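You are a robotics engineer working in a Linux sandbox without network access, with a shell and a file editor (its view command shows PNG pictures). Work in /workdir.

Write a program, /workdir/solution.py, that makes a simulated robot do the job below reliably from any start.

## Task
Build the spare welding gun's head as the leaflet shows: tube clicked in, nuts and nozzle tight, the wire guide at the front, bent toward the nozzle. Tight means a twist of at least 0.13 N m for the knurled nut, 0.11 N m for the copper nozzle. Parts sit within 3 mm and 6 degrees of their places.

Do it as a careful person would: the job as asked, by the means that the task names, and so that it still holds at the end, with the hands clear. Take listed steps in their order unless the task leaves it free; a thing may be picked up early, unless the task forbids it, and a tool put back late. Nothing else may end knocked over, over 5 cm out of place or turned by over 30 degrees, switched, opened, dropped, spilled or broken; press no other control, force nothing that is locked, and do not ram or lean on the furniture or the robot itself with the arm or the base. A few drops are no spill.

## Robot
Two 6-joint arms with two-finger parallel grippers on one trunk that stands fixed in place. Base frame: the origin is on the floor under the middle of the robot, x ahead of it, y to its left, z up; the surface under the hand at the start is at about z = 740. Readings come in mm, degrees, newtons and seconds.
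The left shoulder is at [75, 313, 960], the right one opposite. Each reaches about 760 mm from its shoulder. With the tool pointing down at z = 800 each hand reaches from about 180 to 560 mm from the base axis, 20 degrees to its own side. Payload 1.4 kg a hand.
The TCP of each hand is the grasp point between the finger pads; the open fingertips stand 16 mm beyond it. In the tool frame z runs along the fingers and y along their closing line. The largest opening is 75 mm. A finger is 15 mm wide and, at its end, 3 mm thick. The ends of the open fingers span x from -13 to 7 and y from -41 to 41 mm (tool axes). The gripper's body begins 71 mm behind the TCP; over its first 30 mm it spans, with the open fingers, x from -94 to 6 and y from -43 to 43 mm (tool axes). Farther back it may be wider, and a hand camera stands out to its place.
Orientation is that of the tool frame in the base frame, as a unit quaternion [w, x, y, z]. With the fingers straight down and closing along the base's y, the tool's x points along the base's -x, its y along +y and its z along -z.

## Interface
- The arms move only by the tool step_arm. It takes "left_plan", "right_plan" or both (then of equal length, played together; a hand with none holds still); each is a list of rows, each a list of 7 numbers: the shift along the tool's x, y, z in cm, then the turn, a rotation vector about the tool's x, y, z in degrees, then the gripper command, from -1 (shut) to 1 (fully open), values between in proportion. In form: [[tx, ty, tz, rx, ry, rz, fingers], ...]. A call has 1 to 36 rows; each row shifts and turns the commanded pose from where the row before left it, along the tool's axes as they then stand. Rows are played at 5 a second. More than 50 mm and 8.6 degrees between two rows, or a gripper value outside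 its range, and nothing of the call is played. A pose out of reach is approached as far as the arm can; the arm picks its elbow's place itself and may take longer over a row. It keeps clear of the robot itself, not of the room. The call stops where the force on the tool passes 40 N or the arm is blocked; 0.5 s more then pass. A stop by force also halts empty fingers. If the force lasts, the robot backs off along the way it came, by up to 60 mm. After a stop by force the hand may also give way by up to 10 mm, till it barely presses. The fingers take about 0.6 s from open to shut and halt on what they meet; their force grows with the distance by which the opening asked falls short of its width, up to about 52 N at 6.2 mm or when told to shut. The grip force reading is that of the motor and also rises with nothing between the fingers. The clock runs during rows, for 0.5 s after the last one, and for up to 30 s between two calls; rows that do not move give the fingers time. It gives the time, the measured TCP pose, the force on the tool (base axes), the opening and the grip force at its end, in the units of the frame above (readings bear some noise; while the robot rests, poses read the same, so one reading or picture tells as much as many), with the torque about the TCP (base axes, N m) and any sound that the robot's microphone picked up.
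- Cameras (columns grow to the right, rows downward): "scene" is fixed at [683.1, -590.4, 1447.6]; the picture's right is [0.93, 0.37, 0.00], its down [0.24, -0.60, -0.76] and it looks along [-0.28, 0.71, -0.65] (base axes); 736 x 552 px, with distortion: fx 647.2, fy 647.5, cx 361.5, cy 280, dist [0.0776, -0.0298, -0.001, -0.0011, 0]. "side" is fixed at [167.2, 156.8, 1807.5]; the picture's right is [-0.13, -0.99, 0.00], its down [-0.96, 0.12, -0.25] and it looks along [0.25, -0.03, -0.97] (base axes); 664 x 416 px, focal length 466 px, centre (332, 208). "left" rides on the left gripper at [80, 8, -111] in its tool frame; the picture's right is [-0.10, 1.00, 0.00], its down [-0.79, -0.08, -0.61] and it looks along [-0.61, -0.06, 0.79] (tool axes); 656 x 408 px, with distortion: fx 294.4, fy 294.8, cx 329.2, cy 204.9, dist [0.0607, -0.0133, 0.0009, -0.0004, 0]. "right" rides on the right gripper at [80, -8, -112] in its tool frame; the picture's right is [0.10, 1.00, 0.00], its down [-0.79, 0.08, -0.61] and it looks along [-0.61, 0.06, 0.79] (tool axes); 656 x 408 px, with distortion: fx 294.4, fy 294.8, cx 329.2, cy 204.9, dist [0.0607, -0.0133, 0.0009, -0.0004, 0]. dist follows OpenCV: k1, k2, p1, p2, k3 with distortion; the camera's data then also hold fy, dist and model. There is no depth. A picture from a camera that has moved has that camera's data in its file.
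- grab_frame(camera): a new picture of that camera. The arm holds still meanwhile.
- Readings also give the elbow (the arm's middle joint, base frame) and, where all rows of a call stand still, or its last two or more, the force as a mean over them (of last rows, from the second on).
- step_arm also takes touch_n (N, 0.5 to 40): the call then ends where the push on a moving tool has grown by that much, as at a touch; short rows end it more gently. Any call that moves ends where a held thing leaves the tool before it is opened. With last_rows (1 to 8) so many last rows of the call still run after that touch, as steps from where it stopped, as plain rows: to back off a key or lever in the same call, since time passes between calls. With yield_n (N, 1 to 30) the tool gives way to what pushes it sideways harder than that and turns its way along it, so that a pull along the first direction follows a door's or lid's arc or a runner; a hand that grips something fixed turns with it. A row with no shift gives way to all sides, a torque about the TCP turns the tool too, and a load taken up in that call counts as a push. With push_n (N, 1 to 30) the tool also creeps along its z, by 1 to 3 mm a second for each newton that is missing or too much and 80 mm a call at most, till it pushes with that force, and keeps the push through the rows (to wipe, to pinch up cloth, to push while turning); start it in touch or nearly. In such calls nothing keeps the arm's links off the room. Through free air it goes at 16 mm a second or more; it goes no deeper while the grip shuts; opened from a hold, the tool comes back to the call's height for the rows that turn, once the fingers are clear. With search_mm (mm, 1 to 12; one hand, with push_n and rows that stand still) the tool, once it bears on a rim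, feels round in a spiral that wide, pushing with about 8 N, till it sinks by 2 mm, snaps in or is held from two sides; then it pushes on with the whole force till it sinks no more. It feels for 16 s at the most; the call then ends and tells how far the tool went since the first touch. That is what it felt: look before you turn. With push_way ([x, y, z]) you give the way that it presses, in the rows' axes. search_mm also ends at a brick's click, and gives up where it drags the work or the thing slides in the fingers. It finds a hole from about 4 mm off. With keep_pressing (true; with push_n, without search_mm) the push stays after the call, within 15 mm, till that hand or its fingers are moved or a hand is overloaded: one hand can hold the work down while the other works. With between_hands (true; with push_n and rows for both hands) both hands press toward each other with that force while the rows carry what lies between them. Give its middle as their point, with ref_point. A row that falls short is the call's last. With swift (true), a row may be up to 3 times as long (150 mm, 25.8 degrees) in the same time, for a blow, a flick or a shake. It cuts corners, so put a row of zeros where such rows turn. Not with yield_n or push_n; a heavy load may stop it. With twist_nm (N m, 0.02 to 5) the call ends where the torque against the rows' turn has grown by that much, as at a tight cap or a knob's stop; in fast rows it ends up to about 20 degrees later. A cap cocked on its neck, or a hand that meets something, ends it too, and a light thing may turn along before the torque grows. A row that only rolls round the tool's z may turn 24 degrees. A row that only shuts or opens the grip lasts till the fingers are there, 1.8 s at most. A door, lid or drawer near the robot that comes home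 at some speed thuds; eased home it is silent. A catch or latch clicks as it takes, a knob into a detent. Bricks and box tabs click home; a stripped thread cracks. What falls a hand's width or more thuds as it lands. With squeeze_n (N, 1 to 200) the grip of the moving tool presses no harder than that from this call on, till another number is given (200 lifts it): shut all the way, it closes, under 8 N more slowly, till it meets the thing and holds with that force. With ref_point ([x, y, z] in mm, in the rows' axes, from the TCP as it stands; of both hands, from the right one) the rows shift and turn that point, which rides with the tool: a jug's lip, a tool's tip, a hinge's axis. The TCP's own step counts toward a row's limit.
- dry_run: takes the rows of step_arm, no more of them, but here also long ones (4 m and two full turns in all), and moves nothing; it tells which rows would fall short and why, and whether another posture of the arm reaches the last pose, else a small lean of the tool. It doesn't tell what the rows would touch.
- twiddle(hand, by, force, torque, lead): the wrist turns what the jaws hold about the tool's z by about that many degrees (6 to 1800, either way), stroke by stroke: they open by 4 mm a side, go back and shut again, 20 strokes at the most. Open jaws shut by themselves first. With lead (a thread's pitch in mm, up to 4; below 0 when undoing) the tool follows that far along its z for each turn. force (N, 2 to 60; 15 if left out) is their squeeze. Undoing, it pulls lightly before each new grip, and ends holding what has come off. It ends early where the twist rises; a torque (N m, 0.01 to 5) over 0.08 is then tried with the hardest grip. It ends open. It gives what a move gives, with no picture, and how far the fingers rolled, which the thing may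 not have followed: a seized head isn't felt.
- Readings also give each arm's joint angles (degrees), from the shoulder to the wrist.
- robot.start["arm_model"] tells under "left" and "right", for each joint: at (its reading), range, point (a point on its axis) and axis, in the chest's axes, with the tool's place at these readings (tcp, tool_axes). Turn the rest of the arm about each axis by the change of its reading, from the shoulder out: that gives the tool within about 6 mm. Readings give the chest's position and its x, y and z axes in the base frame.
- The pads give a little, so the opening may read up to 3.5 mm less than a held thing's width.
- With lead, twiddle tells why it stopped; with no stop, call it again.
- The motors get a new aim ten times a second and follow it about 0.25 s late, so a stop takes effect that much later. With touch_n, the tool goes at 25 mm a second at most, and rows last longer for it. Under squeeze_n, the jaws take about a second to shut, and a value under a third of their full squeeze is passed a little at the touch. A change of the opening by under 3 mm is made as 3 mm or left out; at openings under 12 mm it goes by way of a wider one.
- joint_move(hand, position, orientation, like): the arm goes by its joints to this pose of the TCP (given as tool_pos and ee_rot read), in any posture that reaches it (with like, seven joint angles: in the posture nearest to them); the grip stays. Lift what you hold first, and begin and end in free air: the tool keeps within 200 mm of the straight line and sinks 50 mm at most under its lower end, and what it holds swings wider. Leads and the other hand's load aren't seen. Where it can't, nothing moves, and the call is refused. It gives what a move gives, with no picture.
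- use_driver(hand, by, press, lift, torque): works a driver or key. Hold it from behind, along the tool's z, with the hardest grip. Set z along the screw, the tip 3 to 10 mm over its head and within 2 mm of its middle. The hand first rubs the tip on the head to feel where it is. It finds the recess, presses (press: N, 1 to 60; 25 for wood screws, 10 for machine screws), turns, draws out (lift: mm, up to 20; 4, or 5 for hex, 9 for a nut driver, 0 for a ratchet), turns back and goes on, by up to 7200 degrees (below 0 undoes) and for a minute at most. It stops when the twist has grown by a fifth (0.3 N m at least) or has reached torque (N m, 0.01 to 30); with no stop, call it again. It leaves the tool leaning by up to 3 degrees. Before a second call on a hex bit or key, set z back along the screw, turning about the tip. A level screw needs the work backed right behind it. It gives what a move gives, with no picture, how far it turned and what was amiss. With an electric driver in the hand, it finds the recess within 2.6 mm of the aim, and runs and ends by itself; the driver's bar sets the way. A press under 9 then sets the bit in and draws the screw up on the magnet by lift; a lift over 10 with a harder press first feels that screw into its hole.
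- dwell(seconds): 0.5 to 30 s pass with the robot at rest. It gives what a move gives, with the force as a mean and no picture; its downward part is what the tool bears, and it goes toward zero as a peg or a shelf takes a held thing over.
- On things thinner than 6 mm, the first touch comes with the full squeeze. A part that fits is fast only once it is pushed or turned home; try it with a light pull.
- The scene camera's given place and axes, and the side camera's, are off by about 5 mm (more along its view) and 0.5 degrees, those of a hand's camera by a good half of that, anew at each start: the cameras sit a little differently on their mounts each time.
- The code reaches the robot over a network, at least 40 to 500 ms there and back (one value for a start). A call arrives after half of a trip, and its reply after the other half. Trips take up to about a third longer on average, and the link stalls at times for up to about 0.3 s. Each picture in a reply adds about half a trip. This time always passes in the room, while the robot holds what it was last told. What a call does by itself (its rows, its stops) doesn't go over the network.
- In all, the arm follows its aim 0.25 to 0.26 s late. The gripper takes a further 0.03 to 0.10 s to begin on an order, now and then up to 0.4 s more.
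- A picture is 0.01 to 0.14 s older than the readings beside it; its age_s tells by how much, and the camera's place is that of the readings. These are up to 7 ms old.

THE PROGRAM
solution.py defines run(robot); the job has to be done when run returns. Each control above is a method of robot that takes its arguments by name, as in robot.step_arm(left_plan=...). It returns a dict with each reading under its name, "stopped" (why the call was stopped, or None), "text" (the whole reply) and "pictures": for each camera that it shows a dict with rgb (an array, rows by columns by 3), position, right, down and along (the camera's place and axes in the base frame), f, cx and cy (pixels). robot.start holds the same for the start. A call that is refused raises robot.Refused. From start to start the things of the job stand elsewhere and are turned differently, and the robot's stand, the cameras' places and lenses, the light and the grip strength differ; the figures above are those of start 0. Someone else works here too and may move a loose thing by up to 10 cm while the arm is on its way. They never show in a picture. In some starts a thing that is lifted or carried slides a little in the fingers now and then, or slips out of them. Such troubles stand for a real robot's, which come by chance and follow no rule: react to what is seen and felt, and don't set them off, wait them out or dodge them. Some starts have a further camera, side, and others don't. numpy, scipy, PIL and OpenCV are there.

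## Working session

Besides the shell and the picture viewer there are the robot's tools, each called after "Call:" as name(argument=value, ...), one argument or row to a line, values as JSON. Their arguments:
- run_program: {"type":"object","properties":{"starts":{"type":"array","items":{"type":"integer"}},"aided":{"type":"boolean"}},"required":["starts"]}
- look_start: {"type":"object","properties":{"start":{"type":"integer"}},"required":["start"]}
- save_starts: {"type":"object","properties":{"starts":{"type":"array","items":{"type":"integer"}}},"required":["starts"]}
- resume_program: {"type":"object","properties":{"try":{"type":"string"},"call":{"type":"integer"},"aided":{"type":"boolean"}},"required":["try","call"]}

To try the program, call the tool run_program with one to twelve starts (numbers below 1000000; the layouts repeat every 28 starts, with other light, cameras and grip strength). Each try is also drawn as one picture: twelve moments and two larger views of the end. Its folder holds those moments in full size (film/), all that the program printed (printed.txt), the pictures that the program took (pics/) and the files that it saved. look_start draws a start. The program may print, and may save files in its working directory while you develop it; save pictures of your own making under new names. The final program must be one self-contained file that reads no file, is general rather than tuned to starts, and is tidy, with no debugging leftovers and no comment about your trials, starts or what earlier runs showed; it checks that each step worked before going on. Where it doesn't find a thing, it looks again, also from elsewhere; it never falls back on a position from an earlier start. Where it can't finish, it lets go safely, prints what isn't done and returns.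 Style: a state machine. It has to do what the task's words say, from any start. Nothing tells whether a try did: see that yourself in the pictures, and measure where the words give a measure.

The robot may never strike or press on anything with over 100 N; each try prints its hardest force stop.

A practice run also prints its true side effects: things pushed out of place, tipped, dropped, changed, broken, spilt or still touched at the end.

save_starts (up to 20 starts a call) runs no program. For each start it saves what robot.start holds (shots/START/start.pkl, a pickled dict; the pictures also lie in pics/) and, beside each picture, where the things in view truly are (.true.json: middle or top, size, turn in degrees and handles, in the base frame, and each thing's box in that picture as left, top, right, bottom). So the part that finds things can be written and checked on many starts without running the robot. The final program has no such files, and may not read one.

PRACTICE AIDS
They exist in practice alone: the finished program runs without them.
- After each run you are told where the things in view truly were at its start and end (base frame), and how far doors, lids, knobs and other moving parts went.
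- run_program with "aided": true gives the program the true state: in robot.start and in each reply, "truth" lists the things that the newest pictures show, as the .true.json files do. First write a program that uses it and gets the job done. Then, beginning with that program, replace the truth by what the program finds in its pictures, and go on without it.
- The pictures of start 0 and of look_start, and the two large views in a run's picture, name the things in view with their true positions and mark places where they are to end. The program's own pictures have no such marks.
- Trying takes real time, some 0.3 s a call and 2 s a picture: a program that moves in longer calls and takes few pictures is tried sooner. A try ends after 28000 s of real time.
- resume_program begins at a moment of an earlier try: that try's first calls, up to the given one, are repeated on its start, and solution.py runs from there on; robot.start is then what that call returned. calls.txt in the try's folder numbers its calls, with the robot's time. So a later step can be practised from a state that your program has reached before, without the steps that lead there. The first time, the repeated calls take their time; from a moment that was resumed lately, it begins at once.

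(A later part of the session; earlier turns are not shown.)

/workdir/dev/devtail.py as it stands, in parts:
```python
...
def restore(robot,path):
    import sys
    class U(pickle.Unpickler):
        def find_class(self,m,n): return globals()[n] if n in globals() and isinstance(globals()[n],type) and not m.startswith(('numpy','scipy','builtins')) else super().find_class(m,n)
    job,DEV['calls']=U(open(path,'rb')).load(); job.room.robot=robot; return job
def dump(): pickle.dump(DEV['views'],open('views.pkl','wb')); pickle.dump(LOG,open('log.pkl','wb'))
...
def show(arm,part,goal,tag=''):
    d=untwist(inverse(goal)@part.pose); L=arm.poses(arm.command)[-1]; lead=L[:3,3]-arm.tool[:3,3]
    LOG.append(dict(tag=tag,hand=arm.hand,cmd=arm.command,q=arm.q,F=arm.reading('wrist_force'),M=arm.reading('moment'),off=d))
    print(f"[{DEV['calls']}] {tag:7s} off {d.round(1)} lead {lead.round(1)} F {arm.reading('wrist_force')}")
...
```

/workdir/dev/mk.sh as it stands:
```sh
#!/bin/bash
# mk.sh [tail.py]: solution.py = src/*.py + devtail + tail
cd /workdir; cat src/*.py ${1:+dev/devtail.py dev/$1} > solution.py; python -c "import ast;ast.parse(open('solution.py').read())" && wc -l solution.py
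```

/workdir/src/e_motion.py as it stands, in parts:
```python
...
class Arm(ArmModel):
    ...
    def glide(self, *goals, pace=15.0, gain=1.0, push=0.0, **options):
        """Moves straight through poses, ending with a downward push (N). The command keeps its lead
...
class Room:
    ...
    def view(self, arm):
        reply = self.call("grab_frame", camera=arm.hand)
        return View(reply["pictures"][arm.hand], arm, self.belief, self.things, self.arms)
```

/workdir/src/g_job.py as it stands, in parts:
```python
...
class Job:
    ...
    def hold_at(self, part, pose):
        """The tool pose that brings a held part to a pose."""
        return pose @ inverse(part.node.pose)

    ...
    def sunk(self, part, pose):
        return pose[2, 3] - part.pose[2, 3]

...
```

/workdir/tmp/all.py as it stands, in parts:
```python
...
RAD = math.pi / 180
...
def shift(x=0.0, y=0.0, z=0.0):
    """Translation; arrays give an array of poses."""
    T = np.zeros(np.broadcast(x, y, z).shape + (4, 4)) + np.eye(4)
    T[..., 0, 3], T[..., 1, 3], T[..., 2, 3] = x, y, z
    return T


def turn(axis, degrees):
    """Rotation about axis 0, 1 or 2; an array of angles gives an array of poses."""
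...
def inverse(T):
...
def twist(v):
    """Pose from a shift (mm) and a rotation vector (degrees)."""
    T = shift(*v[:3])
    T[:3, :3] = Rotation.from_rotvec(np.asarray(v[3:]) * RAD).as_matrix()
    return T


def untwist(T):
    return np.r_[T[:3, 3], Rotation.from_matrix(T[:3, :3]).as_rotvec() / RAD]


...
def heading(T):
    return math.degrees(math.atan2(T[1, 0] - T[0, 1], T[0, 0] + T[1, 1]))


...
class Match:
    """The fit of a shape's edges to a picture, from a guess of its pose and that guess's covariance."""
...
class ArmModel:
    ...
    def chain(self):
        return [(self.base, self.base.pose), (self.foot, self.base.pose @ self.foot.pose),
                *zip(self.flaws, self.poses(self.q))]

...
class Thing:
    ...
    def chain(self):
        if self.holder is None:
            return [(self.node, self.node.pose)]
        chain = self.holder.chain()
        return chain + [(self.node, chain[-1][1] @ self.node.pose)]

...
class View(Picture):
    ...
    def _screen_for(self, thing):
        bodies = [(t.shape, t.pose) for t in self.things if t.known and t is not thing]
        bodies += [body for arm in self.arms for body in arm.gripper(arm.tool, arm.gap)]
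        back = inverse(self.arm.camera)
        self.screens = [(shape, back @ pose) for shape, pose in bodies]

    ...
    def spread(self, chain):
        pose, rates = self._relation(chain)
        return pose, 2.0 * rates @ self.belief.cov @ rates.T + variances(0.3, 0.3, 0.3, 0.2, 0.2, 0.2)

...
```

Call:
resume_program(
  try="012_start0",
  call=36,
)

```text
start 0: the program ran to its end; ended at 103 s after 28 calls; force stops 0; side effects: gh collimator is still touched; picture: runs/016_start0/film.png
truly, at the start (base frame, mm): collimator lens middle [354.0, 302.0, 746.0], turned 110.0 degrees; focus lens middle [538.0, 261.0, 746.0], turned 149.0 degrees; seal frame middle [503.0, 400.0, 744.0], turned 180.0 degrees; cover glass middle [614.0, 359.0, 746.0], turned 39.0 degrees; front plate middle [368.0, 173.0, 752.0], turned -41.0 degrees; guide arm middle [563.0, 161.0, 746.0], turned 60.0 degrees; wire guide middle [561.0, -182.0, 800.0], turned -90.0 degrees; knurled nut middle [448.0, 187.0, 750.0], turned -75.0 degrees; knurled nut middle [378.0, 87.0, 750.0], turned 177.0 degrees; scale tube middle [483.0, -182.0, 783.0], turned -90.0 degrees; copper nozzle middle [397.0, -244.0, 749.0], turned 171.0 degrees; blue work t-shirt middle [496.0, -558.0, 777.0], its own corners (two of the hem, then the upper outer ends) [[398.0, -598.0, 742.0], [491.0, -525.0, 743.0], [405.0, -445.0, 741.0], [448.0, -615.0, 741.0]], the middle of its top edge [603.0, -456.0, 742.0], 14% lying open
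truly, at the end (base frame, mm): collimator lens middle [498.0, 68.0, 879.0], turned 90.0 degrees; focus lens middle [538.0, 261.0, 746.0], turned 149.0 degrees; seal frame middle [503.0, 400.0, 744.0], turned 180.0 degrees; cover glass middle [614.0, 359.0, 746.0], turned 39.0 degrees; front plate middle [368.0, 173.0, 752.0], turned -41.0 degrees; guide arm middle [563.0, 161.0, 746.0], turned 60.0 degrees; wire guide middle [561.0, -182.0, 800.0], turned -90.0 degrees; knurled nut middle [378.0, 87.0, 750.0], turned 177.0 degrees; scale tube middle [483.0, -182.0, 783.0], turned -90.0 degrees; copper nozzle middle [397.0, -244.0, 749.0], turned 171.0 degrees; gun leaflet middle [785.0, 16.0, 873.0], turned -83.0 degrees; blue work t-shirt middle [496.0, -558.0, 777.0], its own corners (two of the hem, then the upper outer ends) [[398.0, -598.0, 742.0], [491.0, -525.0, 743.0], [405.0, -445.0, 741.0], [448.0, -615.0, 741.0]], the middle of its top edge [603.0, -456.0, 742.0], 14% lying open
: gun q0.84 c0.67 n154 d[0.1 0.3 0.2]; collimato q0.84 c0.88 n121 d[ 0. -0.  0.]
[39] hover   off [ 0.2 -0.5  2.8 -0.3  0.2 -0.1] lead [2.8 0.  0.4] F [ 0.7  0.2 -0.1]
[40] land    off [ 0.8 -0.6 -4.9 -0.2  0.3 -0.2] lead [ 2.1  0.3 -0.3] F [-0.3 -0.1  0. ]
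== checkpoint in call 40 t=67.0 real=9
[41] up      off [ 0.9 -0.8 -4.8 -0.2  0.3 -0.2] lead [ 2.7 -0.1  0.6] F [ 1.3  0.  -1. ]
[42] (0, 0, 0) off [ 0.8 -0.4 -8.8 -0.1  0.2 -0.1] lead [ 2.8 -0.4 -7.4] F [3.8 0.2 5.8]
[43] up      off [-0.4 -0.3 -7.8  0.1  0.3  1. ] lead [ 4.  -0.4  3.6] F [ 1.  -0.8  0. ]
[44] (0, 0, 1) off [ 0.8 -0.6 -8.9  0.3 -0.   1.1] lead [ 2.9 -0.  -7.3] F [ 4.5 -1.5  5.4]
[45] up      off [-1.5 -0.2 -6.6 -0.1  0.5 -0.5] lead [ 5.  -0.6  2.4] F [ 3.  -1.5 -0.8]
[46] (0, 0, -1) off [ 0.8 -0.6 -8.8  0.2  0.1 -0.9] lead [ 2.9 -0.1 -7.3] F [ 3.7 -1.1  5.7]
[47] up      off [ 0.9 -0.7 -7.7 -0.   0.   1.4] lead [ 2.8 -0.2  3.6] F [ 2.6  0.1 -0.1]
[48] (0, 0, 2) off [ 1.1 -0.7 -8.7  0.6 -0.2  1.4] lead [ 2.6 -0.  -7.4] F [5.1 0.3 5.6]
[49] up      off [ 0.2 -0.7 -6.3  0.3  0.3 -1.7] lead [3.4 0.1 2.1] F [-3.2  1.5 -2. ]
[50] (0, 0, -2) off [ 0.4 -0.2 -8.7  0.7  0.1 -1.7] lead [ 3.3 -0.4 -7.4] F [3.6 0.3 4.2]
[51] up      off [ -1.1  -0.5 -10.8   0.7   0.1   0.1] lead [ 4.7 -0.5  6.7] F [-1.5  1.  -1.3]
[52] (1.5, 0, 0) off [  0.5  -0.7 -19.    1.1  -0.1   0.1] lead [ 3.2 -0.2  2.9] F [ 3.8 -1.  -0.5]
[53] up      off [-0.7 -0.9 -6.2 -1.2  0.6  0. ] lead [4.2 0.2 1.9] F [-3.7  0.4 -3. ]
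[54] (-1.5, 0, 0) off [ 0.7 -0.8 -8.6 -1.5  0.   0. ] lead [ 3.  -0.  -7.5] F [ 4.  -0.1  5.1]
[55] up      off [ 0.8 -0.9 -7.3 -0.5  1.1 -0. ] lead [ 3.  -0.   3.2] F [-0.9  0.1 -2.1]
[56] (0, 1.5, 0) off [ 0.9 -0.8 -8.8 -0.1  0.9  0.1] lead [ 3.  -0.  -7.3] F [ 5.3 -0.8  5.4]
[57] up      off [-0.7 -0.2 -7.4  0.1 -0.7  0.1] lead [ 4.1 -0.5  3.1] F [ 3.3 -0.9  0.2]
[58] (0, -1.5, 0) off [-0.2 -0.3 -8.6  0.7 -1.2  0.1] lead [ 3.8 -0.2 -7.6] F [ 3.5 -0.6  3.9]
[59] up      off [-0.  -1.2 -7.4 -0.1 -0.3  0.1] lead [3.8 0.4 3.3] F [ 1.7 -0.8 -2. ]
[60] (0, 0, 0) off [  0.6  -0.8 -14.6   0.1  -0.3   0. ] lead [ 3.2  0.  -1.5] F [ 0.5  0.3 -0.3]
[61] up      off [ 0.5 -0.9 -8.5 -0.1 -0.2  0.7] lead [3.3 0.  4.4] F [ 3.8  0.  -1.6]
[62] (0, 0, 1) off [  0.1  -0.6 -15.1  -0.   -0.1   0.7] lead [ 3.6 -0.2 -1. ] F [ 0.4 -0.5 -0.4]
[63] up      off [-0.1 -1.5 -5.2 -0.2  0.2 -0.6] lead [3.7 0.8 1. ] F [-2.5  0.3 -1.7]
[64] (0, 0, -1) off [ -1.3   0.  -13.8   0.   -0.   -0.7] lead [ 5.  -0.8 -2.3] F [ 5.2 -3.   0.3]
```

```bash
cd /workdir; cat > dev/x7.py <<'E'
def run(robot):
    job=restore(robot,'/workdir/runs/016_start0/ck_in.pkl'); room=job.room
    part=job.parts[0]; arm=part.holder; goal=part.place@turn(2,180*(abs(heading(part.pose))>90)); top=shift(z=66)@goal
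    def at(z,d=(0,0)): return job.hold_at(part,shift(*d,z)@top)
    def stir(z0,z1,A,d,n=8):
        ph=np.random.rand()*6.28
        G=[at(z0+(z1-z0)*(k+1)/(n+1),np.array(d)+A*np.array([math.cos(ph+k*2.6),math.sin(ph+k*2.6)])) for k in range(n)]
        arm.glide(*G,at(z1,d),pace=A,gain=0)
    try:
        for A,d in [(2,(1,0)),(3.5,(1,0)),(2,(1,1)),(3.5,(1,1)),(2,(1.5,-.5)),(3.5,(1.5,-.5))]:
            arm.glide(at(-2,d),at(-6,d),pace=8,gain=0)
            arm.glide(at(-15,d),pace=3,gain=0); show(arm,part,top,'plain')
            if job.sunk(part,top)<11: stir(-8,-16,A,d); show(arm,part,top,f'stir{A}')
        for A,d in [(2,(2,0)),(3.5,(2,0)),(2,(0,2)),(3.5,(0,2)),(2,(-2,-1)),(3.5,(-2,-1)),(2,(0,-2.5)),(3.5,(0,-2.5)),(5,(2,2)),(3.5,(2,2))]:
            arm.glide(at(10),at(10,d),at(4,d),pace=8,gain=0); show(arm,part,top,'hover')
            stir(2,-6,A,d,10); show(arm,part,top,f'stir{A}')
    finally: dump()
E
dev/mk.sh x7.py
```

```text
1476 solution.py
```

Call:
resume_program(
  try="016_start0",
  call=40,
)

```text
start 0: the program ran to its end; ended at 184 s after 38 calls; force stops 0; side effects: gh collimator is still touched; picture: runs/017_start0/film.png
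truly, at the start (base frame, mm): collimator lens middle [354.0, 302.0, 746.0], turned 110.0 degrees; focus lens middle [538.0, 261.0, 746.0], turned 149.0 degrees; seal frame middle [503.0, 400.0, 744.0], turned 180.0 degrees; cover glass middle [614.0, 359.0, 746.0], turned 39.0 degrees; front plate middle [368.0, 173.0, 752.0], turned -41.0 degrees; guide arm middle [563.0, 161.0, 746.0], turned 60.0 degrees; wire guide middle [561.0, -182.0, 800.0], turned -90.0 degrees; knurled nut middle [448.0, 187.0, 750.0], turned -75.0 degrees; knurled nut middle [378.0, 87.0, 750.0], turned 177.0 degrees; scale tube middle [483.0, -182.0, 783.0], turned -90.0 degrees; copper nozzle middle [397.0, -244.0, 749.0], turned 171.0 degrees; blue work t-shirt middle [496.0, -558.0, 777.0], its own corners (two of the hem, then the upper outer ends) [[398.0, -598.0, 742.0], [491.0, -525.0, 743.0], [405.0, -445.0, 741.0], [448.0, -615.0, 741.0]], the middle of its top edge [603.0, -456.0, 742.0], 14% lying open
truly, at the end (base frame, mm): collimator lens middle [501.0, 63.0, 894.0], turned 91.0 degrees; focus lens middle [538.0, 261.0, 746.0], turned 149.0 degrees; seal frame middle [503.0, 400.0, 744.0], turned 180.0 degrees; cover glass middle [614.0, 359.0, 746.0], turned 39.0 degrees; front plate middle [368.0, 173.0, 752.0], turned -41.0 degrees; guide arm middle [563.0, 161.0, 746.0], turned 60.0 degrees; wire guide middle [561.0, -182.0, 800.0], turned -90.0 degrees; knurled nut middle [448.0, 187.0, 750.0], turned -75.0 degrees; knurled nut middle [378.0, 87.0, 750.0], turned 177.0 degrees; scale tube middle [483.0, -182.0, 783.0], turned -90.0 degrees; copper nozzle middle [397.0, -244.0, 749.0], turned 171.0 degrees; gun leaflet middle [785.0, 16.0, 873.0], turned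 -83.0 degrees; blue work t-shirt middle [496.0, -558.0, 777.0], its own corners (two of the hem, then the upper outer ends) [[398.0, -598.0, 742.0], [491.0, -525.0, 743.0], [405.0, -445.0, 741.0], [448.0, -615.0, 741.0]], the middle of its top edge [603.0, -456.0, 742.0], 14% lying open
.6 -7.4] F [-1.8  2.1  2. ]
[48] plain   off [ 1.1 -0.3 -8.4 -0.4  0.1  0.1] lead [ 2.8  1.  -6.7] F [3.1 0.2 4.2]
[49] stir2   off [ 1.  -0.3 -8.5 -0.1 -0.1  0.4] lead [ 3.   1.1 -7.6] F [0.6 0.  3. ]
[51] plain   off [ 1.  -0.  -8.5 -0.2  0.1  0.4] lead [ 2.9  0.8 -6.7] F [2.5 0.2 3.9]
[52] stir3.5 off [ 1.1 -0.1 -8.6 -0.1  0.1  0.4] lead [ 2.8  0.9 -7.5] F [1.5 0.4 3.9]
[54] plain   off [ 1.4 -0.5 -8.4 -0.   0.1  0.4] lead [ 3.  -0.2 -6.7] F [1.5 0.9 3.7]
[55] stir2   off [ 1.5 -0.6 -8.9  0.1  0.1  0.5] lead [ 2.9  0.  -7.3] F [-5.   3.6  2.8]
[57] plain   off [ 1.3 -0.4 -8.9  0.   0.1  0.4] lead [ 3.  -0.3 -6.2] F [2.9 0.9 4.4]
[58] stir3.5 off [ 1.2 -0.4 -8.8  0.5 -0.1  0.4] lead [ 3.2 -0.1 -7.3] F [-2.2  1.3  2.4]
[59] hover   off [2.2 0.4 3.8 0.1 0.2 0.4] lead [ 2.7 -0.5  0. ] F [-5.4  0.9 -2.4]
[60] stir2   off [ 3.6 -0.1  0.4  0.4 -0.1  0.4] lead [ 1.3  0.  -6.6] F [ 1.2 -0.7  3. ]
[61] hover   off [3.4 0.6 5.  0.1 0.  0.3] lead [ 1.5 -0.7 -1.1] F [-2.9 -0.2 -1.8]
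[62] stir3.5 off [ 4.2  0.7  0.5  0.4 -0.1  0.2] lead [ 0.7 -0.7 -6.6] F [ 3.1 -1.4  2.8]
[63] hover   off [2.6 0.8 4.9 0.2 0.2 0.2] lead [ 0.3  1.1 -1.1] F [-0.1 -0.6 -0.4]
[64] stir2   off [ 2.1  1.3  0.2  0.2 -0.1  0.2] lead [ 0.8  0.6 -6.3] F [ 1.3 -0.8  3.6]
[65] hover   off [3.  1.2 5.3 0.1 0.1 0.1] lead [-0.1  0.7 -1.5] F [ 1.4 -0.6 -0.2]
[66] stir3.5 off [ 3.7  2.3  0.4  0.5 -0.3  0.3] lead [-0.7 -0.2 -6.5] F [ 0.2 -0.7  2. ]
[67] hover   off [ 1.9 -3.   0.6 -0.5  0.3  0. ] lead [-1.1  1.7  3.3] F [-2.5  0.6  0.1]
[68] stir2   off [ 1.  -2.4  0.4  0.3 -0.1  0.2] lead [-0.1  1.3 -6.5] F [1.4 0.  1.9]
[69] hover   off [ 1.  -2.3  5.3  0.  -0.   0.1] lead [-0.1  1.1 -1.5] F [-0.1  0.3  0.3]
[70] stir3.5 off [ 0.9 -0.2  1.   0.5 -0.2  0.3] lead [ 0.  -0.8 -7.1] F [ 6.5 -3.3  4.4]
[71] hover   off [ 1.6 -3.3  1.5 -0.4  0.1  0.2] lead [1.2 0.5 2.3] F [ 1.   0.5 -0.4]
[72] stir2   off [ 1.8 -2.8  0.6 -0.  -0.2  0.3] lead [ 1.2  0.2 -6.7] F [ 0.9 -0.8  2.9]
[73] hover   off [ 1.7 -2.3  3.2 -0.3  0.1  0.3] lead [ 1.2 -0.4  0.7] F [ 1.5 -0.5  0.8]
[74] stir3.5 off [ 2.6 -2.2  0.2  0.6 -0.3  0.2] lead [ 0.4 -0.2 -6.3] F [-4.8  1.6  0.7]
[75] hover   off [ 4.   2.6  6.4  0.3 -0.1  0.2] lead [ 1.  -0.7 -2.5] F [ 0.1  0.8 -0.8]
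[76] stir5   off [ 4.7  3.7  0.6  0.6 -0.3  0.2] lead [ 0.3 -1.7 -6.7] F [ 4.4 -0.4  3.1]
[77] hover   off [ 4.   2.1  5.7  0.1 -0.1  0.1] lead [ 1.  -0.2 -1.9] F [ 0.1  0.  -0.4]
[78] stir3.5 off [ 4.8  3.   0.3  0.8 -0.3  0.2] lead [ 0.3 -0.9 -6.4] F [-0.9  0.2  1.2]
```

```bash
cd /workdir; cat > dev/x7.py <<'E'
def run(robot):
    job=restore(robot,'/workdir/runs/016_start0/ck_in.pkl'); room=job.room
    part=job.parts[0]; arm=part.holder; goal=part.place@turn(2,180*(abs(heading(part.pose))>90)); top=shift(z=66)@goal
    def at(z,d=(0,0)): return job.hold_at(part,shift(*d,z)@top)
    try:
        for A,z,f in [(5,-12,0),(8,-12,0),(8,-9,3),(12,-9,3),(5,-12,0),(8,-12,0),(8,-9,3),(12,-9,3)]:
            arm.glide(at(-1,(3,2)),at(-6,(3,2)),pace=8,gain=0)
            arm.glide(at(-14,(3,2)),pace=3,gain=0); show(arm,part,top,'plain')
            for k in range(7):
                if job.sunk(part,top)>10.5: break
                a=3.7+k*2.6
                arm.glide(at(z,A*np.array([math.cos(a),math.sin(a)])),pace=4,gain=0,push=f); show(arm,part,top,f'A{A} f{f}')
            arm.glide(at(-9),gain=0)
    finally: dump()
E
dev/mk.sh x7.py
```

```text
1473 solution.py
```

Call:
resume_program(
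  try="016_start0",
  call=40,
)

```text
start 0: the program ran to its end; ended at 117 s after 38 calls; force stops 0; side effects: gh collimator is still touched; picture: runs/018_start0/film.png
truly, at the start (base frame, mm): collimator lens middle [354.0, 302.0, 746.0], turned 110.0 degrees; focus lens middle [538.0, 261.0, 746.0], turned 149.0 degrees; seal frame middle [503.0, 400.0, 744.0], turned 180.0 degrees; cover glass middle [614.0, 359.0, 746.0], turned 39.0 degrees; front plate middle [368.0, 173.0, 752.0], turned -41.0 degrees; guide arm middle [563.0, 161.0, 746.0], turned 60.0 degrees; wire guide middle [561.0, -182.0, 800.0], turned -90.0 degrees; knurled nut middle [448.0, 187.0, 750.0], turned -75.0 degrees; knurled nut middle [378.0, 87.0, 750.0], turned 177.0 degrees; scale tube middle [483.0, -182.0, 783.0], turned -90.0 degrees; copper nozzle middle [397.0, -244.0, 749.0], turned 171.0 degrees; blue work t-shirt middle [496.0, -558.0, 777.0], its own corners (two of the hem, then the upper outer ends) [[398.0, -598.0, 742.0], [491.0, -525.0, 743.0], [405.0, -445.0, 741.0], [448.0, -615.0, 741.0]], the middle of its top edge [603.0, -456.0, 742.0], 14% lying open
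truly, at the end (base frame, mm): collimator lens middle [498.0, 68.0, 878.0], turned 90.0 degrees; focus lens middle [538.0, 261.0, 746.0], turned 149.0 degrees; seal frame middle [503.0, 400.0, 744.0], turned 180.0 degrees; cover glass middle [614.0, 359.0, 746.0], turned 39.0 degrees; front plate middle [368.0, 173.0, 752.0], turned -41.0 degrees; guide arm middle [563.0, 161.0, 746.0], turned 60.0 degrees; wire guide middle [561.0, -182.0, 800.0], turned -90.0 degrees; knurled nut middle [378.0, 87.0, 750.0], turned 177.0 degrees; scale tube middle [483.0, -182.0, 783.0], turned -90.0 degrees; copper nozzle middle [397.0, -244.0, 749.0], turned 171.0 degrees; gun leaflet middle [785.0, 16.0, 873.0], turned -83.0 degrees; blue work t-shirt middle [496.0, -558.0, 777.0], its own corners (two of the hem, then the upper outer ends) [[398.0, -598.0, 742.0], [491.0, -525.0, 743.0], [405.0, -445.0, 741.0], [448.0, -615.0, 741.0]], the middle of its top edge [603.0, -456.0, 742.0], 14% lying open
[42] plain   off [ 1.2  0.1 -8.5 -0.5  0.5 -0. ] lead [ 4.6  1.5 -5.7] F [1.2 1.7 4.4]
[43] A5 f0   off [-0.8  0.6 -8.5  0.7 -0.2  0. ] lead [-0.5 -3.2 -3.6] F [ 3.4 -1.5  1.7]
[44] A5 f0   off [ 1.5 -0.3 -8.7 -0.   0.1  0.1] lead [ 6.5  0.2 -3.4] F [-3.8  2.2  1. ]
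[45] A5 f0   off [-1.5  1.3 -8.4  0.1  0.  -0. ] lead [ 0.1  1.1 -3.7] F [-3.2  1.3 -0.3]
[46] A5 f0   off [ 1.4 -0.3 -8.2  0.7 -0.1  0. ] lead [ 4.  -4.1 -3.9] F [ 6.  -0.1  2.9]
[47] A5 f0   off [-0.1  0.5 -8.4 -0.4  0.3  0.1] lead [ 3.2  4.2 -3.8] F [-2.9  3.3  0.2]
[48] A5 f0   off [ 0.2  0.2 -8.3  0.9 -0.3  0.1] lead [ 0.  -4.2 -3.8] F [ 2.6 -0.4  2. ]
[49] A5 f0   off [ 1.4 -0.2 -8.7 -0.3  0.3  0.3] lead [ 6.   2.1 -3.5] F [-4.8  3.6 -1. ]
[52] plain   off [ 1.2  0.2 -8.3 -0.3  0.2  0.1] lead [ 4.6  1.5 -5.8] F [1.6 0.5 4.1]
[53] A8 f0   off [-1.3  0.6 -8.5  1.3 -0.5 -0.4] lead [-2.5 -4.6 -3.5] F [-4.4 -0.3 -0.2]
[54] A8 f0   off [ 1.6 -0.6 -8.5 -0.2  0.4  0.5] lead [ 9.2  0.5 -3.7] F [-3.   3.7  1.2]
[55] A8 f0   off [-1.7  1.2 -8.5 -0.2 -0.3 -0.2] lead [-2.2  2.5 -3.6] F [-3.  -0.2 -0.2]
[56] A8 f0   off [ 1.9 -0.6 -8.4  1.2 -0.2  0.2] lead [ 5.  -6.2 -3.7] F [2.9 1.2 2.3]
[57] A8 f0   off [-0.9  1.1 -8.5 -1.   0.5  0.2] lead [ 4.   6.4 -3.7] F [-4.2  2.   0.4]
[58] A8 f0   off [-0.   0.  -8.3  1.5 -0.7 -0.1] lead [-1.2 -6.4 -3.7] F [ 2.7 -1.1  1.5]
[59] A8 f0   off [  1.5  -0.6 -14.9  -0.9   0.8   0.3] lead [8.4 3.6 2.6] F [0.6 1.5 0.2]
[62] plain   off [  0.8  -0.1 -14.3  -0.4   0.7   0.1] lead [4.9 1.7 0. ] F [ 0.8  0.6 -0.1]
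[65] plain   off [  0.7  -0.2 -14.8  -0.4   0.7  -0.1] lead [5.  1.8 0.5] F [ 2.  -0.5  0.8]
[68] plain   off [  0.9  -0.5 -14.9  -0.3   0.6  -0.1] lead [4.8 2.1 0.7] F [ 1.4  0.  -0.4]
[71] plain   off [  1.1  -0.5 -13.8  -0.3   0.5   0. ] lead [ 4.6  2.2 -0.4] F [0.7 0.7 0.1]
[74] plain   off [  1.1  -0.5 -14.1  -0.3   0.6   0. ] lead [ 4.6  2.1 -0.1] F [ 0.5  0.8 -0.3]
[77] plain   off [  1.1  -0.3 -13.7  -0.3   0.5   0. ] lead [ 4.6  2.  -0.5] F [0.2 0.3 0.6]
```

```bash
cd /workdir; cat >> dev/devtail.py <<'E'
def seen(job,arm,part,ref):
    "vision-only pose of the held part against the gun"
    v=job.room.view(arm); v._screen_for(job.gun); m=Match(v,job.gun.shape,*v.spread(job.gun.chain())); v._screen_for(part); n=Match(v,part.shape,*v.spread(part.chain()))
    d=untwist(inverse(ref)@inverse(m.pose)@n.pose); e=untwist(inverse(ref)@inverse(m.pose)@inverse(arm.camera)@part.pose)
    print(f"        seen {d.round(1)}  gun only {e.round(1)}")
E
cat > dev/x7.py <<'E'
def run(robot):
    job=restore(robot,'/workdir/runs/016_start0/ck_in.pkl'); room=job.room
    part=job.parts[0]; arm=part.holder; goal=part.place@turn(2,180*(abs(heading(part.pose))>90)); top=shift(z=66)@goal
    def at(z,d=(0,0)): return job.hold_at(part,shift(*d,z)@top)
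    try:
        for z in (-4.5,-22):
          for d in [(0,0),(6,0),(-6,0),(0,6),(0,-6),(5,5),(-5,-5),(5,-5),(-5,5),(0,0)]:
            arm.glide(at(z,d),pace=4,gain=0); show(arm,part,top,str(d)); seen(job,arm,part,top)
          if z>-10:
            for d in [(-1,-1),(-2,-2),(0,-2),(-2,0),(-3,-3),(1,-3),(-3,1)]:
              arm.glide(at(0,d),pace=4,gain=0); show(arm,part,top,'up'); arm.glide(at(-15,d),pace=3,gain=0); show(arm,part,top,str(d)); seen(job,arm,part,top)
              if job.sunk(part,top)>11: break
            else: break
    finally: dump()
E
dev/mk.sh x7.py
```

```text
1478 solution.py
```

Call:
resume_program(
  try="016_start0",
  call=40,
)

```text
start 0: the program ran to its end; ended at 104 s after 43 calls; force stops 0; side effects: gh collimator is still touched; picture: runs/019_start0/film.png
truly, at the start (base frame, mm): collimator lens middle [354.0, 302.0, 746.0], turned 110.0 degrees; focus lens middle [538.0, 261.0, 746.0], turned 149.0 degrees; seal frame middle [503.0, 400.0, 744.0], turned 180.0 degrees; cover glass middle [614.0, 359.0, 746.0], turned 39.0 degrees; front plate middle [368.0, 173.0, 752.0], turned -41.0 degrees; guide arm middle [563.0, 161.0, 746.0], turned 60.0 degrees; wire guide middle [561.0, -182.0, 800.0], turned -90.0 degrees; knurled nut middle [448.0, 187.0, 750.0], turned -75.0 degrees; knurled nut middle [378.0, 87.0, 750.0], turned 177.0 degrees; scale tube middle [483.0, -182.0, 783.0], turned -90.0 degrees; copper nozzle middle [397.0, -244.0, 749.0], turned 171.0 degrees; blue work t-shirt middle [496.0, -558.0, 777.0], its own corners (two of the hem, then the upper outer ends) [[398.0, -598.0, 742.0], [491.0, -525.0, 743.0], [405.0, -445.0, 741.0], [448.0, -615.0, 741.0]], the middle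 of its top edge [603.0, -456.0, 742.0], 14% lying open
truly, at the end (base frame, mm): collimator lens middle [498.0, 68.0, 865.0], turned 90.0 degrees; focus lens middle [538.0, 261.0, 746.0], turned 149.0 degrees; seal frame middle [503.0, 400.0, 744.0], turned 180.0 degrees; cover glass middle [614.0, 359.0, 746.0], turned 39.0 degrees; front plate middle [368.0, 173.0, 752.0], turned -41.0 degrees; guide arm middle [563.0, 161.0, 746.0], turned 60.0 degrees; wire guide middle [561.0, -182.0, 800.0], turned -90.0 degrees; knurled nut middle [378.0, 87.0, 750.0], turned 177.0 degrees; scale tube middle [483.0, -182.0, 783.0], turned -90.0 degrees; copper nozzle middle [397.0, -244.0, 749.0], turned 171.0 degrees; gun leaflet middle [785.0, 16.0, 873.0], turned -83.0 degrees; blue work t-shirt middle [496.0, -558.0, 777.0], its own corners (two of the hem, then the upper outer ends) [[398.0, -598.0, 742.0], [491.0, -525.0, 743.0], [405.0, -445.0, 741.0], [448.0, -615.0, 741.0]], the middle of its top edge [603.0, -456.0, 742.0], 14% lying open
.2  0.6 -1.8]
        seen [-1.2  0.4 -7.1 -0.5  0.5 -0.3]  gun only [-1.2  0.4 -7.1 -0.5  0.6 -0.3]
[59] (0, 0)  off [-0.   0.1 -7.9 -0.2  0.3 -0. ] lead [ 2.9 -0.3  3.3] F [ 3.8 -0.7  1.9]
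        seen [-0.9  0.3 -8.3 -0.4  0.3 -0. ]  gun only [-0.8  0.3 -8.4 -0.3  0.5 -0.1]
[61] up      off [ 0.  -1.2 -7.7 -0.4  0.4 -0.1] lead [ 1.8 -0.1  7.5] F [ 1.9  0.5 -1.1]
[62] (-1, -1) off [ -0.4  -0.7 -18.   -0.2   0.2  -0.1] lead [ 2.3 -0.6  2.8] F [ 0.4 -0.4 -0.1]
        seen [ -0.1  -0.7 -18.6  -0.2   0.2  -0.1]  gun only [ -0.1  -0.7 -18.7  -0.2   0.4  -0.1]
[64] (0, 0)  off [  0.2  -0.5 -22.   -0.    0.1  -0.1] lead [ 2.6  0.3 -0.1] F [1.3 0.1 0.9]
        seen [  0.3  -0.2 -22.6  -0.1   0.   -0.1]  gun only [  0.2  -0.1 -22.6  -0.1   0.3  -0.1]
[66] (6, 0)  off [  1.2  -1.2 -23.8  -0.2   0.5   0.2] lead [7.5 1.  1.6] F [-4.9  3.4 -1.6]
        seen [  0.6  -0.4 -24.5  -0.2   0.5   0.3]  gun only [  0.6  -0.4 -24.5  -0.3   0.8   0.3]
[68] (-6, 0) off [ -2.6  -0.  -25.7  -0.    0.2  -0.2] lead [-0.6 -0.1  3.5] F [ 2.4 -1.8  0.2]
        seen [ -0.7  -0.6 -26.4  -0.2   0.2  -0.3]  gun only [ -0.7  -0.6 -26.5  -0.2   0.4  -0.4]
[70] (0, 6)  off [ -0.4   0.2 -24.6  -0.9   0.5  -0.2] lead [3.2 5.3 2.4] F [-3.2  0.6 -0.6]
        seen [ -0.    0.1 -25.2  -1.    0.5  -0.2]  gun only [ -0.1   0.  -25.2  -1.    0.7  -0.2]
[72] (0, -6) off [  1.1  -1.4 -26.6   0.4  -0.   -0.1] lead [ 1.8 -4.7  4.5] F [ 3.3 -1.  -0.6]
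        seen [  0.2  -0.5 -27.7   0.4   0.   -0.1]  gun only [  0.2  -0.5 -27.8   0.3   0.2  -0.2]
[74] (5, 5)  off [  0.9  -0.6 -23.7  -0.9   0.7  -0.1] lead [6.8 5.1 1.5] F [-2.8  2.  -0.6]
        seen [  0.4  -0.  -24.4  -1.    0.7   0.1]  gun only [  0.4  -0.  -24.4  -1.    0.9   0. ]
[76] (-5, -5) off [ -1.   -0.4 -26.6   0.8  -0.1  -0.2] lead [-1.1 -4.6  4.5] F [ 3.6 -2.7 -0.2]
        seen [ -0.1  -0.5 -27.6   0.7   0.   -0.2]  gun only [ -0.2  -0.5 -27.6   0.7   0.3  -0.2]
[78] (5, -5) off [  1.5  -1.3 -26.1   0.8   0.2   0.1] lead [ 6.3 -3.7  4. ] F [-0.7  1.8 -1.7]
        seen [  0.5  -0.4 -27.    0.7   0.3   0.1]  gun only [  0.5  -0.4 -27.    0.7   0.6   0.1]
[80] (-5, 5) off [ -2.    0.8 -24.8  -0.4   0.3  -0.2] lead [-0.1  3.9  2.6] F [-2.   1.4 -1.5]
        seen [  0.    0.1 -25.4  -0.4   0.4  -0.3]  gun only [  0.    0.1 -25.4  -0.5   0.6  -0.3]
[82] (0, 0)  off [  0.7  -1.1 -26.7  -0.4   0.3  -0.1] lead [2.1 0.8 4.6] F [ 8.2 -1.2 -0.4]
        seen [  0.3  -0.7 -28.6  -0.6   0.4  -0.1]  gun only [  0.2  -0.6 -28.6  -0.6   0.6  -0.1]
```

```bash
cd /workdir; head -24 runs/019_start0/printed.txt
```

```text
[41] (0, 0)  off [ 0.5 -0.5 -5.2 -0.2  0.3 -0.2] lead [2.3 0.2 0.5] F [ 0.1 -0.7 -0.3]
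        seen [ 0.3 -0.1 -5.1 -0.1  0.3 -0.1]  gun only [ 0.3 -0.1 -5.1 -0.2  0.4 -0.1]
[43] (6, 0)  off [ 1.2 -0.9 -6.6 -0.4  0.8  0.2] lead [7.5 0.6 1.8] F [-4.9  2.9 -2.7]
        seen [ 0.3 -0.1 -6.5 -0.4  1.   0.4]  gun only [ 0.3 -0.1 -6.5 -0.4  1.   0.4]
[45] (-6, 0) off [-2.7  0.1 -7.7 -0.2  0.3 -0.2] lead [-0.5 -0.3  3.1] F [ 0.6 -1.  -0.3]
        seen [-0.9 -0.7 -8.3 -0.2  0.4 -0.4]  gun only [-0.8 -0.6 -8.3 -0.2  0.4 -0.4]
[47] (0, 6)  off [-0.7  0.5 -7.2 -1.1  0.5 -0.2] lead [3.5 5.  2.5] F [-3.6  1.5 -1.2]
        seen [-0.1  0.3 -7.4 -1.1  0.7 -0.2]  gun only [-0.1  0.3 -7.4 -1.1  0.7 -0.2]
[49] (0, -6) off [ 1.  -1.3 -9.1  0.4 -0.  -0.1] lead [ 1.9 -4.8  4.5] F [ 4.2 -0.6  0. ]
        seen [ 0.2 -0.7 -9.7  0.4  0.1 -0.1]  gun only [ 0.2 -0.7 -9.7  0.4  0.1 -0.1]
[51] (5, 5)  off [ 1.1 -0.3 -7.1 -1.1  0.7  0.1] lead [6.7 4.7 2.3] F [-3.1  3.1 -0.7]
        seen [ 0.4  0.2 -7.4 -1.1  0.8  0. ]  gun only [ 0.5  0.2 -7.4 -1.1  0.9  0. ]
[53] (-5, -5) off [-1.4 -0.3 -8.   0.7 -0.   0. ] lead [-0.7 -4.6  3.4] F [ 2.9 -1.1  0.4]
        seen [-0.3 -0.7 -8.5  0.6  0.1 -0.2]  gun only [-0.3 -0.7 -8.5  0.5  0.2 -0.2]
[55] (5, -5) off [ 1.5 -1.8 -7.7  0.7  0.5  0.1] lead [ 6.3 -3.2  3. ] F [-4.3  2.7 -2.2]
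        seen [ 0.3 -0.7 -7.8  0.6  0.6  0.2]  gun only [ 0.3 -0.6 -7.8  0.6  0.8  0.2]
[57] (-5, 5) off [-2.8  1.1 -7.2 -0.3  0.4  0. ] lead [0.6 3.6 2.5] F [-3.2  0.6 -1.8]
        seen [-1.2  0.4 -7.1 -0.5  0.5 -0.3]  gun only [-1.2  0.4 -7.1 -0.5  0.6 -0.3]
[59] (0, 0)  off [-0.   0.1 -7.9 -0.2  0.3 -0. ] lead [ 2.9 -0.3  3.3] F [ 3.8 -0.7  1.9]
        seen [-0.9  0.3 -8.3 -0.4  0.3 -0. ]  gun only [-0.8  0.3 -8.4 -0.3  0.5 -0.1]
[61] up      off [ 0.  -1.2 -7.7 -0.4  0.4 -0.1] lead [ 1.8 -0.1  7.5] F [ 1.9  0.5 -1.1]
[62] (-1, -1) off [ -0.4  -0.7 -18.   -0.2   0.2  -0.1] lead [ 2.3 -0.6  2.8] F [ 0.4 -0.4 -0.1]
        seen [ -0.1  -0.7 -18.6  -0.2   0.2  -0.1]  gun only [ -0.1  -0.7 -18.7  -0.2   0.4  -0.1]
[64] (0, 0)  off [  0.2  -0.5 -22.   -0.    0.1  -0.1] lead [ 2.6  0.3 -0.1] F [1.3 0.1 0.9]
```

```bash
cd /workdir; cat > dev/x7.py <<'E'
def run(robot):
    job=restore(robot,'/workdir/runs/016_start0/ck_in.pkl'); room=job.room
    part=job.parts[0]; arm=part.holder; goal=part.place@turn(2,180*(abs(heading(part.pose))>90)); top=shift(z=66)@goal
    def at(z,d=(0,0)): return job.hold_at(part,shift(*d,z)@top)
    def lift(d):
        for k in range(5):
            if job.sunk(part,top)<6.5: break
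            arm.glide(at(-1+2*k,d),pace=8,gain=0)
        return job.sunk(part,top)
    try:
        for name,d,e in [('fast',(2,2),(2,2)),('fast',(-3,0),(-3,0)),('fast',(2,-3),(2,-3)),('fast',(2,2),(2,2))]+[('cross',4*np.array([math.cos(a),math.sin(a)]),-4*np.array([math.cos(a),math.sin(a)])) for a in np.arange(8)*.785]+[('in',np.array([0,0]),np.array([x,-4])) for x in (-2,0,-2,0)]:
            z=lift(d); arm.glide(at(-3,d),gain=0)
            arm.glide(at(-20 if name=='fast' else -16,e),pace=25 if name=='fast' else 2.5,gain=0); show(arm,part,top,f'{name} {np.round(d)} {z:.1f}')
    finally: dump()
E
dev/mk.sh x7.py
```

```text
1478 solution.py
```

Call:
resume_program(
  try="016_start0",
  call=40,
)

```text
start 0: the program ran to its end; ended at 136 s after 51 calls; force stops 0; side effects: gh collimator is still touched; picture: runs/020_start0/film.png
truly, at the start (base frame, mm): collimator lens middle [354.0, 302.0, 746.0], turned 110.0 degrees; focus lens middle [538.0, 261.0, 746.0], turned 149.0 degrees; seal frame middle [503.0, 400.0, 744.0], turned 180.0 degrees; cover glass middle [614.0, 359.0, 746.0], turned 39.0 degrees; front plate middle [368.0, 173.0, 752.0], turned -41.0 degrees; guide arm middle [563.0, 161.0, 746.0], turned 60.0 degrees; wire guide middle [561.0, -182.0, 800.0], turned -90.0 degrees; knurled nut middle [448.0, 187.0, 750.0], turned -75.0 degrees; knurled nut middle [378.0, 87.0, 750.0], turned 177.0 degrees; scale tube middle [483.0, -182.0, 783.0], turned -90.0 degrees; copper nozzle middle [397.0, -244.0, 749.0], turned 171.0 degrees; blue work t-shirt middle [496.0, -558.0, 777.0], its own corners (two of the hem, then the upper outer ends) [[398.0, -598.0, 742.0], [491.0, -525.0, 743.0], [405.0, -445.0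, 741.0], [448.0, -615.0, 741.0]], the middle of its top edge [603.0, -456.0, 742.0], 14% lying open
truly, at the end (base frame, mm): collimator lens middle [498.0, 67.0, 885.0], turned 91.0 degrees; focus lens middle [538.0, 261.0, 746.0], turned 149.0 degrees; seal frame middle [503.0, 400.0, 744.0], turned 180.0 degrees; cover glass middle [614.0, 359.0, 746.0], turned 39.0 degrees; front plate middle [368.0, 173.0, 752.0], turned -41.0 degrees; guide arm middle [563.0, 161.0, 746.0], turned 60.0 degrees; wire guide middle [561.0, -182.0, 800.0], turned -90.0 degrees; knurled nut middle [378.0, 87.0, 750.0], turned 177.0 degrees; scale tube middle [483.0, -182.0, 783.0], turned -90.0 degrees; copper nozzle middle [397.0, -244.0, 749.0], turned 171.0 degrees; gun leaflet middle [785.0, 16.0, 873.0], turned -83.0 degrees; blue work t-shirt middle [496.0, -558.0, 777.0], its own corners (two of the hem, then the upper outer ends) [[398.0, -598.0, 742.0], [491.0, -525.0, 743.0], [405.0, -445.0, 741.0], [448.0, -615.0, 741.0]], the middle of its top edge [603.0, -456.0, 742.0], 14% lying open
[42] fast [2 2] 4.9 off [ 1.   0.3 -9.1  0.   0.2  0. ] lead [  3.9   1.5 -11. ] F [2.4 1.1 7.5]
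[45] fast [-3  0] 6.2 off [-1.7 -0.1 -8.9  0.5  0.   0.1] lead [  1.6   0.  -11.2] F [ 5.  -1.4  5.6]
[48] fast [ 2 -3] 4.0 off [ 1.6 -1.1 -8.9  0.9 -0.2  0.1] lead [  3.4  -1.8 -11.2] F [3.5 0.8 5.5]
[51] fast [2 2] 5.5 off [ 1.5 -0.  -9.3 -0.   0.2  0.2] lead [  3.3   1.8 -10.9] F [2.  0.1 5.7]
[54] cross [4. 0.] 2.8 off [-1.1  0.3 -8.9  0.5 -0.   0.1] lead [ 0.  -0.3 -7.2] F [ 2.6 -0.5  4.6]
[57] cross [3. 3.] 5.1 off [ 0.1  0.1 -8.9  1.  -0.2  0.1] lead [ 0.  -2.8 -7.2] F [ 1.8 -0.4  3.8]
[60] cross [0. 4.] 4.1 off [ 1.3 -0.  -8.9  1.  -0.3 -0.1] lead [ 1.7 -3.9 -7.2] F [ 2.3 -0.2  4.1]
[63] cross [-3.  3.] 3.5 off [ 1.5 -0.4 -9.   0.8 -0.1 -0.1] lead [ 4.3 -2.4 -7.1] F [-0.4  2.2  3.1]
[66] cross [-4.  0.] 1.9 off [ 1.8 -0.4 -9.1  0.2  0.1  0.1] lead [ 5.1  0.2 -7. ] F [1.2 1.2 3.3]
[71] cross [-3. -3.] 4.1 off [  0.9  -0.8 -16.6  -0.5   0.5   0.1] lead [4.7 3.3 0.4] F [-2.3  1.8 -0.9]
[74] cross [-0. -4.] 6.1 off [ 0.3  0.2 -9.4  0.   0.3  0.2] lead [ 2.6  3.7 -6.8] F [-4.   1.7  2.5]
[79] cross [ 3. -3.] 5.0 off [-1.   0.4 -9.3  0.1  0.2  0.2] lead [ 1.   2.3 -6.9] F [0.5 0.  2.4]
[82] in [0 0] 2.5 off [ 0.9 -0.8 -9.1  1.2 -0.2  0.2] lead [ 0.1 -3.  -7. ] F [-0.6  0.8  2.6]
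[85] in [0 0] 4.1 off [ 1.5 -1.2 -9.   1.  -0.2  0.1] lead [ 1.4 -2.7 -7.1] F [2.2 0.2 2.9]
[88] in [0 0] 4.2 off [ 1.2 -1.1 -8.7  1.  -0.2  0.1] lead [-0.2 -2.7 -7.4] F [3.4 0.  3.3]
[91] in [0 0] 4.2 off [ 1.7 -1.1 -9.   1.  -0.2  0.1] lead [ 1.3 -2.8 -7.1] F [ 3.3 -1.   4.2]
```

```bash
cd /workdir; cat > dev/x7.py <<'E'
def run(robot):
    job=restore(robot,'/workdir/runs/016_start0/ck_in.pkl'); room=job.room
    part=job.parts[0]; arm=part.holder; goal=part.place@turn(2,180*(abs(heading(part.pose))>90)); top=shift(z=66)@goal
    def at(z,u=(0,0),A=0,t=0): return job.hold_at(part,shift(u[0]*A,u[1]*A,z+top[2,3])@twist([0,0,0,-u[1]*t,u[0]*t,0])@shift(z=-top[2,3])@top)
    def lift():
        for k in range(5):
            if job.sunk(part,top)<6.5: break
            arm.glide(at(-1+2*k),pace=8,gain=0)
        return job.sunk(part,top)
    try:
        for a,A,t in [(45,3,3),(45,3,3),(45,3,2),(45,3,2),(60,2,3),(60,5,3),(90,3,3),(0,3,3),(135,3,3),(225,4,3),(315,4,3),(45,3,4),(45,0,3),(45,3,1)]:
            u=np.array([math.cos(a*RAD),math.sin(a*RAD)])
            z=lift(); arm.glide(at(-5,u,A,t),at(-16,u,A,t),pace=3,gain=0); show(arm,part,top,f'{a} {A} {t} z{z:.1f}')
    finally: dump()
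E
dev/mk.sh x7.py
```

```text
1478 solution.py
```

Call:
resume_program(
  try="016_start0",
  call=40,
)

```text
start 0: the program ran to its end; ended at 133 s after 47 calls; force stops 0; side effects: gh collimator is still touched; picture: runs/021_start0/film.png
truly, at the start (base frame, mm): collimator lens middle [354.0, 302.0, 746.0], turned 110.0 degrees; focus lens middle [538.0, 261.0, 746.0], turned 149.0 degrees; seal frame middle [503.0, 400.0, 744.0], turned 180.0 degrees; cover glass middle [614.0, 359.0, 746.0], turned 39.0 degrees; front plate middle [368.0, 173.0, 752.0], turned -41.0 degrees; guide arm middle [563.0, 161.0, 746.0], turned 60.0 degrees; wire guide middle [561.0, -182.0, 800.0], turned -90.0 degrees; knurled nut middle [448.0, 187.0, 750.0], turned -75.0 degrees; knurled nut middle [378.0, 87.0, 750.0], turned 177.0 degrees; scale tube middle [483.0, -182.0, 783.0], turned -90.0 degrees; copper nozzle middle [397.0, -244.0, 749.0], turned 171.0 degrees; blue work t-shirt middle [496.0, -558.0, 777.0], its own corners (two of the hem, then the upper outer ends) [[398.0, -598.0, 742.0], [491.0, -525.0, 743.0], [405.0, -445.0, 741.0], [448.0, -615.0, 741.0]], the middle of its top edge [603.0, -456.0, 742.0], 14% lying open
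truly, at the end (base frame, mm): collimator lens middle [498.0, 68.0, 877.0], turned 90.0 degrees; focus lens middle [538.0, 261.0, 746.0], turned 149.0 degrees; seal frame middle [503.0, 400.0, 744.0], turned 180.0 degrees; cover glass middle [614.0, 359.0, 746.0], turned 39.0 degrees; front plate middle [368.0, 173.0, 752.0], turned -41.0 degrees; guide arm middle [563.0, 161.0, 746.0], turned 60.0 degrees; wire guide middle [561.0, -182.0, 800.0], turned -90.0 degrees; knurled nut middle [378.0, 87.0, 750.0], turned 177.0 degrees; scale tube middle [483.0, -182.0, 783.0], turned -90.0 degrees; copper nozzle middle [397.0, -244.0, 749.0], turned 171.0 degrees; gun leaflet middle [785.0, 16.0, 873.0], turned -83.0 degrees; blue work t-shirt middle [496.0, -558.0, 777.0], its own corners (two of the hem, then the upper outer ends) [[398.0, -598.0, 742.0], [491.0, -525.0, 743.0], [405.0, -445.0, 741.0], [448.0, -615.0, 741.0]], the middle of its top edge [603.0, -456.0, 742.0], 14% lying open
[41] 45 3 3 z4.9 off [  0.6  -0.6 -14.1  -2.6   2.4   0. ] lead [ 4.5  2.3 -2.1] F [-0.1  1.   0.1]
[44] 45 3 3 z5.4 off [  0.5  -0.3 -15.6  -2.5   2.6   0.2] lead [ 4.5  2.1 -0.7] F [-0.9 -0.2  0.7]
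[48] 45 3 2 z3.5 off [  0.4  -0.4 -15.2  -1.9   1.9   0.2] lead [ 4.5  2.2 -1.1] F [0.4 0.9 0. ]
[53] 45 3 2 z3.8 off [  0.7  -0.3 -15.2  -1.9   1.7   0.3] lead [ 4.2  2.1 -1.1] F [ 3.  -2.  -0.1]
[57] 60 2 3 z6.4 off [ -0.1  -0.3 -16.9  -3.2   2.2  -0. ] lead [3.8 1.6 0.6] F [1.3 0.1 0. ]
[61] 60 5 3 z6.5 off [  0.4  -0.7 -17.   -3.8   2.3   0.2] lead [4.7 4.4 0.7] F [-0.3  0.4 -0.6]
[65] 90 3 3 z5.7 off [-0.4  0.5 -8.6 -3.2  0.4  0.1] lead [ 3.1  2.3 -7.7] F [2.6 0.7 6.6]
[69] 0 3 3 z5.0 off [ 1.1 -0.2 -7.7 -0.   3.4  0.3] lead [ 4.7  0.  -8.5] F [3.5 0.3 4.6]
[73] 135 3 3 z5.1 off [ -1.7   0.6 -15.4  -2.3  -1.6  -0.1] lead [ 2.3  1.2 -0.8] F [ 0.9 -0.5  0.9]
[77] 225 4 3 z5.4 off [-0.7  0.2 -8.   2.8 -2.   0. ] lead [ 0.7 -3.  -8. ] F [ 3.2 -1.1  4.3]
[79] 315 4 3 z3.2 off [  1.   -0.5 -18.2   2.1   2.5   0.1] lead [ 4.7 -2.5  2. ] F [ 2.6  0.2 -0.3]
[81] 45 3 4 z2.5 off [ 0.4 -0.3 -9.9 -3.7  2.9  0.3] lead [ 4.6  2.  -6.3] F [ 4.4 -0.4  5.3]
[83] 45 0 3 z6.2 off [  0.8  -0.7 -15.6  -2.2   2.1  -0.1] lead [ 2.2  0.5 -0.6] F [ 3.7 -0.2  0.9]
[87] 45 3 1 z5.8 off [  0.2  -0.1 -16.1  -1.3   1.5  -0.1] lead [ 4.6  1.8 -0.2] F [ 4.4 -0.9  1. ]
```

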